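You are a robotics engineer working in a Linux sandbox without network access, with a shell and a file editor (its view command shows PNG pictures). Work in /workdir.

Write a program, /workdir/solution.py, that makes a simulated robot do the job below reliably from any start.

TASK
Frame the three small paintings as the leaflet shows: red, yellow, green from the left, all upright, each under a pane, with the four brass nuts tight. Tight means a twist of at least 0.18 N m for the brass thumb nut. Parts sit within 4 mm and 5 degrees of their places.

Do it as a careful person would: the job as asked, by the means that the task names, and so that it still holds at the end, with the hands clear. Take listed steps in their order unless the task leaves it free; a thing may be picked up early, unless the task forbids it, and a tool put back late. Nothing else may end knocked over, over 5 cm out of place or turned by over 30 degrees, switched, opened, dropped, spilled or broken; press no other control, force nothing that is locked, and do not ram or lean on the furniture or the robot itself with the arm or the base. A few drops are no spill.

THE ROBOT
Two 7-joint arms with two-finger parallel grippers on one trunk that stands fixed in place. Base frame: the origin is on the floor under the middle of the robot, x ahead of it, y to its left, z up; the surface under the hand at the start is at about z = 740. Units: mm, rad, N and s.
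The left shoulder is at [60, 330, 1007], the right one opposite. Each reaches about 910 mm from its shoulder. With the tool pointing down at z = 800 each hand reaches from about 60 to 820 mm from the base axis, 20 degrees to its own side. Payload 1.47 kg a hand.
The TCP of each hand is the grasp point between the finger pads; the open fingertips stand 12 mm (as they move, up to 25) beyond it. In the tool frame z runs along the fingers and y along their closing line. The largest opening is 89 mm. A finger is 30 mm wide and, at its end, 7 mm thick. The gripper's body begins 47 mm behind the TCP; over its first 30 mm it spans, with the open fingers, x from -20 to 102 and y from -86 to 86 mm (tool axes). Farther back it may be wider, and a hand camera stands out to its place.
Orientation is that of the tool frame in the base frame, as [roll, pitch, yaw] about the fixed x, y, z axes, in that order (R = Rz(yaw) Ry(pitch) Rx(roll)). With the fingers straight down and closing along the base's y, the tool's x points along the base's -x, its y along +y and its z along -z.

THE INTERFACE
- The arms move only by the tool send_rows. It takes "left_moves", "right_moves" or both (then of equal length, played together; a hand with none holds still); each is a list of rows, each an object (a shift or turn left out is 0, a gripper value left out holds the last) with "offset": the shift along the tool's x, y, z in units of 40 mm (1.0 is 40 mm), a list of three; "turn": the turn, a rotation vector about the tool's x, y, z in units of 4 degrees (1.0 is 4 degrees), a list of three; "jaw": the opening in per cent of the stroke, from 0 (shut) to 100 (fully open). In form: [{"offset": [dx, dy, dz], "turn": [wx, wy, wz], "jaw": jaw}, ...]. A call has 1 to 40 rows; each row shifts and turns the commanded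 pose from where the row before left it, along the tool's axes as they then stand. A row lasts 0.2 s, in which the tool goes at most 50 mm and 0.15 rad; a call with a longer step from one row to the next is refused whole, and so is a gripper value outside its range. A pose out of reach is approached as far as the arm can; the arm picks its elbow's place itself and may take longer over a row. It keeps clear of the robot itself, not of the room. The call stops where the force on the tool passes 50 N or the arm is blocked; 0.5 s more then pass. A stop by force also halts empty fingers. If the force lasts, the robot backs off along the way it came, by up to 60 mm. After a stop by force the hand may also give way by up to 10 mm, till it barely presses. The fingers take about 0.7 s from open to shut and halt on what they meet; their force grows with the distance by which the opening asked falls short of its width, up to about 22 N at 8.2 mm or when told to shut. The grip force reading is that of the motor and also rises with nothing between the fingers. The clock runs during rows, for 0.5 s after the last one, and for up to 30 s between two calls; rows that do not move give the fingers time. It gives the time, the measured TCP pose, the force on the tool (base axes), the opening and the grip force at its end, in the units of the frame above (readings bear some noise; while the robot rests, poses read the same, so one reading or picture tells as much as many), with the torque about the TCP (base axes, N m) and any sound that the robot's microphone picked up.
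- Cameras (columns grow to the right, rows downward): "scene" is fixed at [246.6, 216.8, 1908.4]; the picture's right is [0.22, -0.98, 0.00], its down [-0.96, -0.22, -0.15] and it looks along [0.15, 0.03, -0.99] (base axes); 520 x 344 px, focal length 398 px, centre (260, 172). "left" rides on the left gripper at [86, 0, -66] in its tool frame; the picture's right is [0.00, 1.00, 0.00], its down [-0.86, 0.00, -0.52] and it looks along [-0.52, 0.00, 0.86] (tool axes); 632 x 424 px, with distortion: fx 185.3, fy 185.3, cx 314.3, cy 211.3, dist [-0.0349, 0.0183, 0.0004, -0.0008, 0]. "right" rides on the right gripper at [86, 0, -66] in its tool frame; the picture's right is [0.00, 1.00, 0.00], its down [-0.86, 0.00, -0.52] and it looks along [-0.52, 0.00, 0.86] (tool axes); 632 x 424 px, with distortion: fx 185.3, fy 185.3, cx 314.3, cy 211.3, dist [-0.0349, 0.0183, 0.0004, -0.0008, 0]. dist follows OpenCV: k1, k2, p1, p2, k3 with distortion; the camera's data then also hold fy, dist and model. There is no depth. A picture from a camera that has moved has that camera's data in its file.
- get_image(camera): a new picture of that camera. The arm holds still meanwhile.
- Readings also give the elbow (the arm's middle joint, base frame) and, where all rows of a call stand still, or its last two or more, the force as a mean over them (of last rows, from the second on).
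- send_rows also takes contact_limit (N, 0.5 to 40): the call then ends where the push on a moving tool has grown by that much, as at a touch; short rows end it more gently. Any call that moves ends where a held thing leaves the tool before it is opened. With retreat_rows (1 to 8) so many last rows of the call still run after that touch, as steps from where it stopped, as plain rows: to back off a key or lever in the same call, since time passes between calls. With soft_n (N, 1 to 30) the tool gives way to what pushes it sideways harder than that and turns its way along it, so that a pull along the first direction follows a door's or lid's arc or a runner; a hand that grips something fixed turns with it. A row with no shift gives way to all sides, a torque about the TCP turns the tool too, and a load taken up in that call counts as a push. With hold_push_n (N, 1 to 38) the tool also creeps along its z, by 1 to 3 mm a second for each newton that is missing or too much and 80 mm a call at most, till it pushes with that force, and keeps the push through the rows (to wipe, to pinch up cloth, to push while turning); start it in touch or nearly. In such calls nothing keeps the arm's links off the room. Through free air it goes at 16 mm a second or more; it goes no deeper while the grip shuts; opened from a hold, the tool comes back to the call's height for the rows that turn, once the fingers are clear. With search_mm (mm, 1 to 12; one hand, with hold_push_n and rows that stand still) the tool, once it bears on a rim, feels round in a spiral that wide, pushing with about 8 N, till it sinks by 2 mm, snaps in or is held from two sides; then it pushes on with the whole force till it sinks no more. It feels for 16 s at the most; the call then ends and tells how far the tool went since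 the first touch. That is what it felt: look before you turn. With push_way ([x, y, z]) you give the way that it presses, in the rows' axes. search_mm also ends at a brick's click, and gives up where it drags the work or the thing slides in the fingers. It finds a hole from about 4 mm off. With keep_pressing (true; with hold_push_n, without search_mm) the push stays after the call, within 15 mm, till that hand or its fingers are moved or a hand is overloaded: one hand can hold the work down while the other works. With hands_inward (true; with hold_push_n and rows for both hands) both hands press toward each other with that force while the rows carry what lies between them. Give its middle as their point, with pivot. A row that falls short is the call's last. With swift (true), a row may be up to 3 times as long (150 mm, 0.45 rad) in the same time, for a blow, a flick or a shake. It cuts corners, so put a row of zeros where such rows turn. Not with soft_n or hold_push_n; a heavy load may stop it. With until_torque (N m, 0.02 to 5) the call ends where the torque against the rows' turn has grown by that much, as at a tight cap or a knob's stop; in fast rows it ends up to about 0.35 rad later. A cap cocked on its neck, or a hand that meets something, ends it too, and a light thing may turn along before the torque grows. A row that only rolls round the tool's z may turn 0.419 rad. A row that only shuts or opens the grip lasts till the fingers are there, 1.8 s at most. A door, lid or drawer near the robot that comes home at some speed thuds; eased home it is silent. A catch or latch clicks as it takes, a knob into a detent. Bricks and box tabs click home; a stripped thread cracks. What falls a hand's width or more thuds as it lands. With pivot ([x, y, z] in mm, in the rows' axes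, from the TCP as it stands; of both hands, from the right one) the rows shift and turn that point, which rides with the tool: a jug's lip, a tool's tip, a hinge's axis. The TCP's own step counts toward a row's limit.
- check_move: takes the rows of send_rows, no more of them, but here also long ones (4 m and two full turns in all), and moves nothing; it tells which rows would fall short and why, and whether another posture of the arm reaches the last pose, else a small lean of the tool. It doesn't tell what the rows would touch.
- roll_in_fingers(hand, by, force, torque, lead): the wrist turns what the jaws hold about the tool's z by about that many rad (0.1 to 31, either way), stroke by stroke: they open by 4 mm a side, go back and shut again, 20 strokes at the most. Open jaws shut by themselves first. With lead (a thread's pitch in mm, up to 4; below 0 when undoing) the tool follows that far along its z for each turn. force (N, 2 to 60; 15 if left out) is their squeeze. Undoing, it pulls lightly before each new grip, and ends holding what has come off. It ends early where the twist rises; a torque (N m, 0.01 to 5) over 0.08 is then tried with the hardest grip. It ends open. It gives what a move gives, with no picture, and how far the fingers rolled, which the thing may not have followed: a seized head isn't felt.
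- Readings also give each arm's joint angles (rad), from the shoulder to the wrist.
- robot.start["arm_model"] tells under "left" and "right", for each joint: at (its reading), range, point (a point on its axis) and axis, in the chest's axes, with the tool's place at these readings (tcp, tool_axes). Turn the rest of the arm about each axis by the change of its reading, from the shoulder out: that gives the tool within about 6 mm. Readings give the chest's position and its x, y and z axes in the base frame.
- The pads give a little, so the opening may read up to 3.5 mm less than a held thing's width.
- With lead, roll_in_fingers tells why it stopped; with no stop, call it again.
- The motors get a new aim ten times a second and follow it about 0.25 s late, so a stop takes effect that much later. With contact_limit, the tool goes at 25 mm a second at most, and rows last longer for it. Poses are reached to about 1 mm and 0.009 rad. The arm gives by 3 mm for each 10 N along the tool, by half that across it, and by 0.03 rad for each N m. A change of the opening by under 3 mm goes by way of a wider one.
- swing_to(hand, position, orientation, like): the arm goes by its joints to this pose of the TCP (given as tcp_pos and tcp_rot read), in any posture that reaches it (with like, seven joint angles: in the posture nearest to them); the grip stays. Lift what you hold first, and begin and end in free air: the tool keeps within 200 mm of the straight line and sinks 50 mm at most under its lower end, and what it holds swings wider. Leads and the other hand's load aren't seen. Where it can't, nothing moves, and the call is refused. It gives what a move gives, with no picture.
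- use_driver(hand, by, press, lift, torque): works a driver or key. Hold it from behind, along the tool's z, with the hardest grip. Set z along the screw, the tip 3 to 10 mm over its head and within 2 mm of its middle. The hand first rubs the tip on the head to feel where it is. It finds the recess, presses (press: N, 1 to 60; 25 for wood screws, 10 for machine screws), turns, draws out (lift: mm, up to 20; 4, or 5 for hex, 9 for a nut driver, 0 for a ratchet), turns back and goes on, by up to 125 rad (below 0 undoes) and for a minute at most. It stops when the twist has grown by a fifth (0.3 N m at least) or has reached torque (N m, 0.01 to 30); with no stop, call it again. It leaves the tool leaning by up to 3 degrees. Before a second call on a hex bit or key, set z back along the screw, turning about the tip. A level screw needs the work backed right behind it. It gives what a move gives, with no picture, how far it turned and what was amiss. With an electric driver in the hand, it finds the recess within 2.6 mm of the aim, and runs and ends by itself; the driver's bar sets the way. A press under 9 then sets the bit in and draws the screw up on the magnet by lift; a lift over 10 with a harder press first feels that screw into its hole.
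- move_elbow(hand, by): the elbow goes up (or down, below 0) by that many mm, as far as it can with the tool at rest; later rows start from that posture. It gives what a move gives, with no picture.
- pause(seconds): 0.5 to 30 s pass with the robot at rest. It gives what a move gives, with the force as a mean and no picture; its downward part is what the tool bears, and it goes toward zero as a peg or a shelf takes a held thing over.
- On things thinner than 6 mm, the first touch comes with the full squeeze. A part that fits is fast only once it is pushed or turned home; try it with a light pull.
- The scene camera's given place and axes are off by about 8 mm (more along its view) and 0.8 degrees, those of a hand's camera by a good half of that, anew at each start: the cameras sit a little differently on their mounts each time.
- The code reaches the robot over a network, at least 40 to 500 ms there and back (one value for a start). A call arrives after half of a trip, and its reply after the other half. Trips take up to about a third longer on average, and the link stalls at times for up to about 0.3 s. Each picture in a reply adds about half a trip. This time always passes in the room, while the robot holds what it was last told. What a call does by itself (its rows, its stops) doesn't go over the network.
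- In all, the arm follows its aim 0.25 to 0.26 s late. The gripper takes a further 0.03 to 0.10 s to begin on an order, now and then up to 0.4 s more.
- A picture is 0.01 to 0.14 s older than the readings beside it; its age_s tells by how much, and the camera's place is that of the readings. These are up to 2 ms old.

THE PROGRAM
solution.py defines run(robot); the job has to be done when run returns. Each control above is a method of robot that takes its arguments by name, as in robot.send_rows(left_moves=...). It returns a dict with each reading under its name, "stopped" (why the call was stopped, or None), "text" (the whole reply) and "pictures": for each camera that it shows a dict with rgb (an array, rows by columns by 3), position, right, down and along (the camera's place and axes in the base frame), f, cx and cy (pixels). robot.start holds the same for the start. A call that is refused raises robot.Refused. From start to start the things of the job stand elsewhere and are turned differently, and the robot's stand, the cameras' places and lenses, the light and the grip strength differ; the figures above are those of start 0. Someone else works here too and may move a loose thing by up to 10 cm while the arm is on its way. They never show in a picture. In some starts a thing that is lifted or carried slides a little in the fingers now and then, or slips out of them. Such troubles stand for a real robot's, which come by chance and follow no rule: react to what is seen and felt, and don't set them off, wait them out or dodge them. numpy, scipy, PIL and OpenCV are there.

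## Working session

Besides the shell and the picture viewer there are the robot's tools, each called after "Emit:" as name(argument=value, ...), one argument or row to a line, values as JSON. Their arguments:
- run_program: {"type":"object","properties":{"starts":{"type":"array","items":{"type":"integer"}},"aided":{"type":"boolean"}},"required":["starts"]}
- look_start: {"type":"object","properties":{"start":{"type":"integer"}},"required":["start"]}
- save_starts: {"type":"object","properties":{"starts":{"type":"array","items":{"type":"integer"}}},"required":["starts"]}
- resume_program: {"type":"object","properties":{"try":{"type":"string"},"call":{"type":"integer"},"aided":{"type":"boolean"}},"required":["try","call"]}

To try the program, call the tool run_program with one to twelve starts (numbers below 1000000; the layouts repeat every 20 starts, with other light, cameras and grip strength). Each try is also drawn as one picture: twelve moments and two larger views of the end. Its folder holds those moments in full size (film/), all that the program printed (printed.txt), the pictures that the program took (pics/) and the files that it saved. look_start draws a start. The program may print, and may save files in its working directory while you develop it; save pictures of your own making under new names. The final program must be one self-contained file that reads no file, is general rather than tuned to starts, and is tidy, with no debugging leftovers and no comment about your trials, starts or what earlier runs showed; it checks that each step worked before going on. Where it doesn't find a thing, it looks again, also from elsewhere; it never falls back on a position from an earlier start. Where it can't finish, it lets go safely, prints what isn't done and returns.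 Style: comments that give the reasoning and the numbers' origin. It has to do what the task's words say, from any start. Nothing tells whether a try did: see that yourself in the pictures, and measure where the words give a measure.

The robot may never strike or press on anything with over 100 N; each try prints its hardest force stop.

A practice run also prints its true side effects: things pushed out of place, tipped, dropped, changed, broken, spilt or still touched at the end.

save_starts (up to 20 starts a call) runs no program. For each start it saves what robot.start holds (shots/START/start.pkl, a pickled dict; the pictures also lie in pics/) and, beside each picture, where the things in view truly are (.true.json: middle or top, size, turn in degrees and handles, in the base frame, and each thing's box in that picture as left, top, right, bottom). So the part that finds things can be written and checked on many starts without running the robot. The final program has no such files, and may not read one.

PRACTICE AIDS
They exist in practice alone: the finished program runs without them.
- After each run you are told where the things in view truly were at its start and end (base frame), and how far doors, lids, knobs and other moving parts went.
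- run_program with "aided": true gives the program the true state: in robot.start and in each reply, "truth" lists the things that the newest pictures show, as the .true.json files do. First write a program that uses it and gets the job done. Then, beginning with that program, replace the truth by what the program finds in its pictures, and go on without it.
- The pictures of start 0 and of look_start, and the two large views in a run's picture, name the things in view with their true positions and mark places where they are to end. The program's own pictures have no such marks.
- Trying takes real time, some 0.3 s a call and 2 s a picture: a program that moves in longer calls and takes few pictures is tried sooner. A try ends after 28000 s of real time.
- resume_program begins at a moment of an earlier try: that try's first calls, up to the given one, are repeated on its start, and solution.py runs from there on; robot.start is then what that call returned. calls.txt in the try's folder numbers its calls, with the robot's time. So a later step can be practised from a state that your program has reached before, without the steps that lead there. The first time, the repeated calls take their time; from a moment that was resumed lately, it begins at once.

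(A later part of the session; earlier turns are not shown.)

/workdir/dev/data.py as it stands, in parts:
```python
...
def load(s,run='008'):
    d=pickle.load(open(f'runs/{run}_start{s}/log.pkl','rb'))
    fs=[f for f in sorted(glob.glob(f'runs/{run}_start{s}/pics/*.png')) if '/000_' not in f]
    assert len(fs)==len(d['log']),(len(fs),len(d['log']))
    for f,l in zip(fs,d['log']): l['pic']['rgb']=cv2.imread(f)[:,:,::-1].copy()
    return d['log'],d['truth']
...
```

```bash
cd /workdir; ls runs | tail -20; ls pics | head -40; ls view | tail -20
```

```text
028_start56
028_start57
028_start58
028_start59
028_start60
028_start61
028_start63
028_start67
029_start107
029_start142
029_start64
029_start65
029_start66
029_start68
029_start70
029_start71
029_start82
029_start89
029_start90
029_start91
leaf0.png
leaf1.png
leaf2.png
leaf3.png
long0.png
long1.png
mount0.png
n78.png
n80.png
nuts0.png
nuts1.png
paint0.png
pane0.png
short0.png
t.png
t2.png
tile0.png
tile1.png
tile2.png
tile3.png
```

View /workdir/start0/pics/000_scene.png

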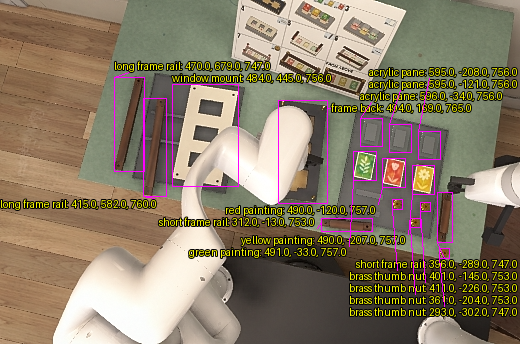

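```bash
cd /workdir && python3 - <<'E'
import json,glob
for s in range(20):
    t=json.load(open(f'shots/{s}/pics/000_scene.true.json'))['things']
    f=[x for x in t if x['name']=='frame back']
    p=[(x['name'][:3],x['yaw']) for x in t if 'painting' in x['name']]
    print(s,[(x['centre'],x['yaw'],x['size']) for x in f],p, [ (x['name'],x['centre'],x['yaw']) for x in t if 'leaf' in x['name']])
E
grep -n -i "top\b.*robot\|upright\|from the left\|away from" solution.py; cat dev/ends.py; ls ends
```

```text
0 [([494.0, 169.0, 765.0], -175.0, [290.0, 144.0, 50.0])] [('red', -91.0), ('yel', -91.0), ('gre', -91.0)] []
1 [([640.0, 126.0, 765.0], -90.0, [290.0, 144.0, 50.0])] [('red', -90.0), ('yel', -90.0), ('gre', -90.0)] []
2 [([447.0, 140.0, 765.0], 159.0, [290.0, 144.0, 50.0])] [('red', -90.0), ('yel', -90.0), ('gre', -90.0)] []
3 [([587.0, 112.0, 765.0], 16.0, [290.0, 144.0, 50.0])] [('red', -90.0), ('yel', -90.0), ('gre', -90.0)] []
4 [([442.0, 128.0, 765.0], 14.0, [290.0, 144.0, 50.0])] [('red', -90.0), ('yel', -90.0), ('gre', -90.0)] []
5 [([561.0, 125.0, 765.0], -32.0, [290.0, 144.0, 50.0])] [('red', -90.0), ('yel', -90.0), ('gre', -90.0)] []
6 [([546.0, 94.0, 765.0], 176.0, [290.0, 144.0, 50.0])] [('red', -90.0), ('yel', -90.0), ('gre', -90.0)] []
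7 [([575.0, 40.0, 765.0], -90.0, [290.0, 144.0, 50.0])] [('red', -88.0), ('yel', -88.0), ('gre', -88.0)] []
8 [([533.0, 194.0, 765.0], 14.0, [290.0, 144.0, 50.0])] [('red', -88.0), ('yel', -88.0), ('gre', -88.0)] []
9 [([541.0, 183.0, 765.0], -91.0, [290.0, 144.0, 50.0])] [('red', -90.0), ('yel', -90.0), ('gre', -90.0)] []
10 [([656.0, 113.0, 765.0], -4.0, [290.0, 144.0, 50.0])] [('red', -90.0), ('yel', -90.0), ('gre', -90.0)] []
11 [([635.0, 176.0, 765.0], -4.0, [290.0, 144.0, 50.0])] [('red', -92.0), ('yel', -92.0), ('gre', -92.0)] []
12 [([573.0, 234.0, 765.0], -84.0, [290.0, 144.0, 50.0])] [('red', -90.0), ('yel', -90.0), ('gre', -90.0)] []
13 [([626.0, 187.0, 765.0], -91.0, [290.0, 144.0, 50.0])] [('red', -90.0), ('yel', -90.0), ('gre', -90.0)] []
14 [([539.0, 140.0, 765.0], 101.0, [290.0, 144.0, 50.0])] [('red', -90.0), ('yel', -90.0), ('gre', -90.0)] []
15 [([572.0, 240.0, 765.0], -91.0, [290.0, 144.0, 50.0])] [('red', -90.0), ('yel', -90.0), ('gre', -90.0)] []
16 [([454.0, 109.0, 765.0], -179.0, [290.0, 144.0, 50.0])] [('red', -88.0), ('yel', -88.0), ('gre', -88.0)] []
17 [([439.0, 204.0, 765.0], -174.0, [290.0, 144.0, 50.0])] [('red', -88.0), ('yel', -88.0), ('gre', -88.0)] []
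18 [([571.0, 127.0, 765.0], -91.0, [290.0, 144.0, 50.0])] [('red', -90.0), ('yel', -90.0), ('gre', -90.0)] []
19 [([624.0, 141.0, 765.0], -96.0, [290.0, 144.0, 50.0])] [('red', -90.0), ('yel', -90.0), ('gre', -90.0)] []
56:    """The rotation vector that leans the upright onto the pose's z axis."""
767:        """How far shoulder, elbow and wrist are bent (rad), with the arm in the upright plane through the hand."""
811:        """How far the arm is rolled out of the upright plane through shoulder and hand.
964:# The leaflet's steps. Seen with the paintings upright, the frame's x runs to the right.
1013:    """Ways to take a plate that leans on something, with the tool about upright and the pads across its slope.
1033:    """Ways to take a nut or rail that lies on its side or back, and to let it go turned towards upright.
1129:        # Away from the frame nothing is higher than a pane on its tray, 18 mm.
1159:        # A lean across the arm's plane twists the forearm. One away from the shoulder straightens the
1394:def stood_upright(where, views):
1507:        # The frame is the same both ways round; its top is taken to be the side away from the robot.
1521:                self.room.loose.append(Part(shape, stood_upright(where, views) if shape in PAINTINGS else where))
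1675:                        part.pose = stood_upright(part.pose, views)
1701:        # The places overlap widely, for a pane shows only from 25 degrees or more beside the upright.
import sys,numpy as np
SE={'R':[(-82,0,757,0)],'Y':[(0,0,757,0)],'G':[(82,0,757,0)],'P':[(k*82,0,762,0) for k in(-1,0,1)],'M':[(0,0,767,0)],'S':[(k*133,0,776,90) for k in(-1,1)],'L':[(0,k*60,776,0) for k in(-1,1)],'N':[(a*133,b*60,789,0) for a in(-1,1) for b in(-1,1)]}
for l in open(sys.argv[1]):
    w=l.split(); T=[(w[i],*map(float,w[i+1:i+5])) for i in range(1,len(w),5)]; _,fx,fy,_,fa=T[0]; own=fa
    if np.sin(np.radians(fa))>0: fa+=180
    c,s=np.cos(np.radians(fa)),np.sin(np.radians(fa)); D=A=0; used=set()
    for k,x,y,z,a in T[1:]:
        p=np.array([c*(x-fx)+s*(y-fy),c*(y-fy)-s*(x-fx),z]); q=min(SE[k],key=lambda q:np.linalg.norm(p-q[:3])); used.add((k,q))
        m=360 if k in'RYG' else 180; D=max(D,np.linalg.norm(p-q[:3])); A=max(A,0 if k=='N' else abs((a-fa-q[3]+m/2)%m-m/2))
    print(w[0],'seats',len(used),'worst %.1f mm %.0f deg'%(D,A),'' if own==fa else '(frame used the other way round)')
024.txt
028.txt
029.txt
```

View /workdir/view/leaf0.png

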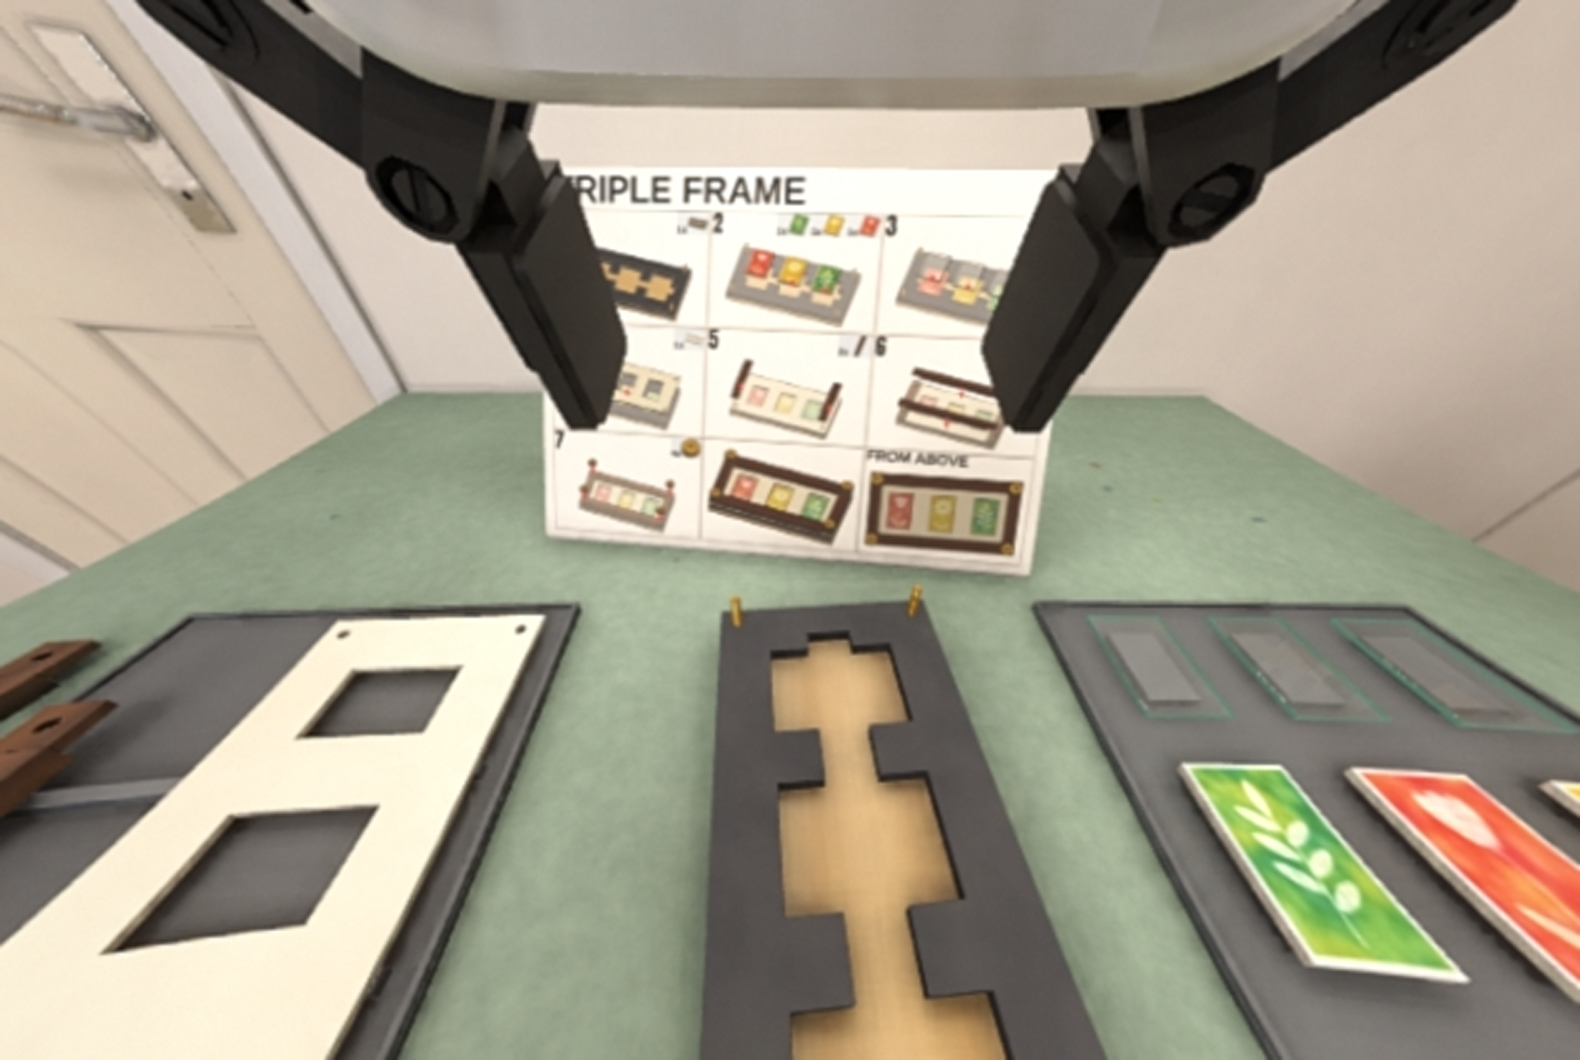

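```bash
cd /workdir && for r in 028 029; do python3 dev/ends.py ends/$r.txt; done; echo; for d in runs/028_* runs/029_*; do echo "$d: $(tail -n 1 $d/printed.txt)"; done; grep -n "open(\|truth\|pickle\|imwrite" solution.py
```

```text
52 seats 15 worst 1.5 mm 1 deg 
53 seats 15 worst 1.7 mm 1 deg 
54 seats 15 worst 1.8 mm 1 deg (frame used the other way round)
55 seats 15 worst 1.9 mm 1 deg 
56 seats 15 worst 1.4 mm 1 deg 
57 seats 15 worst 1.1 mm 1 deg 
58 seats 15 worst 1.7 mm 1 deg 
59 seats 15 worst 1.5 mm 0 deg 
60 seats 15 worst 1.1 mm 1 deg 
61 seats 15 worst 1.1 mm 0 deg 
63 seats 15 worst 1.4 mm 1 deg (frame used the other way round)
67 seats 15 worst 1.4 mm 1 deg 
107 seats 15 worst 1.4 mm 1 deg 
64 seats 15 worst 1.5 mm 1 deg (frame used the other way round)
65 seats 15 worst 1.5 mm 1 deg 
66 seats 15 worst 1.9 mm 1 deg (frame used the other way round)
68 seats 15 worst 1.6 mm 1 deg (frame used the other way round)
70 seats 15 worst 1.4 mm 0 deg 
71 seats 15 worst 2.1 mm 1 deg 
82 seats 15 worst 1.6 mm 1 deg (frame used the other way round)
89 seats 15 worst 1.4 mm 0 deg 
90 seats 15 worst 1.7 mm 1 deg 
91 seats 15 worst 1.4 mm 0 deg 
142 seats 15 worst 1.5 mm 1 deg (frame used the other way round)

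runs/028_start52: The three paintings are framed and the four nuts are tight.
runs/028_start53: The three paintings are framed and the four nuts are tight.
runs/028_start54: The three paintings are framed and the four nuts are tight.
runs/028_start55: The three paintings are framed and the four nuts are tight.
runs/028_start56: The three paintings are framed and the four nuts are tight.
runs/028_start57: The three paintings are framed and the four nuts are tight.
runs/028_start58: The three paintings are framed and the four nuts are tight.
runs/028_start59: The three paintings are framed and the four nuts are tight.
runs/028_start60: The three paintings are framed and the four nuts are tight.
runs/028_start61: The three paintings are framed and the four nuts are tight.
runs/028_start63: The three paintings are framed and the four nuts are tight.
runs/028_start67: The three paintings are framed and the four nuts are tight.
runs/029_start107: The three paintings are framed and the four nuts are tight.
runs/029_start142: The three paintings are framed and the four nuts are tight.
runs/029_start64: The three paintings are framed and the four nuts are tight.
runs/029_start65: The three paintings are framed and the four nuts are tight.
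runs/029_start66: The three paintings are framed and the four nuts are tight.
runs/029_start68: The three paintings are framed and the four nuts are tight.
runs/029_start70: The three paintings are framed and the four nuts are tight.
runs/029_start71: The three paintings are framed and the four nuts are tight.
runs/029_start82: The three paintings are framed and the four nuts are tight.
runs/029_start89: The three paintings are framed and the four nuts are tight.
runs/029_start90: The three paintings are framed and the four nuts are tight.
runs/029_start91: The three paintings are framed and the four nuts are tight.
```

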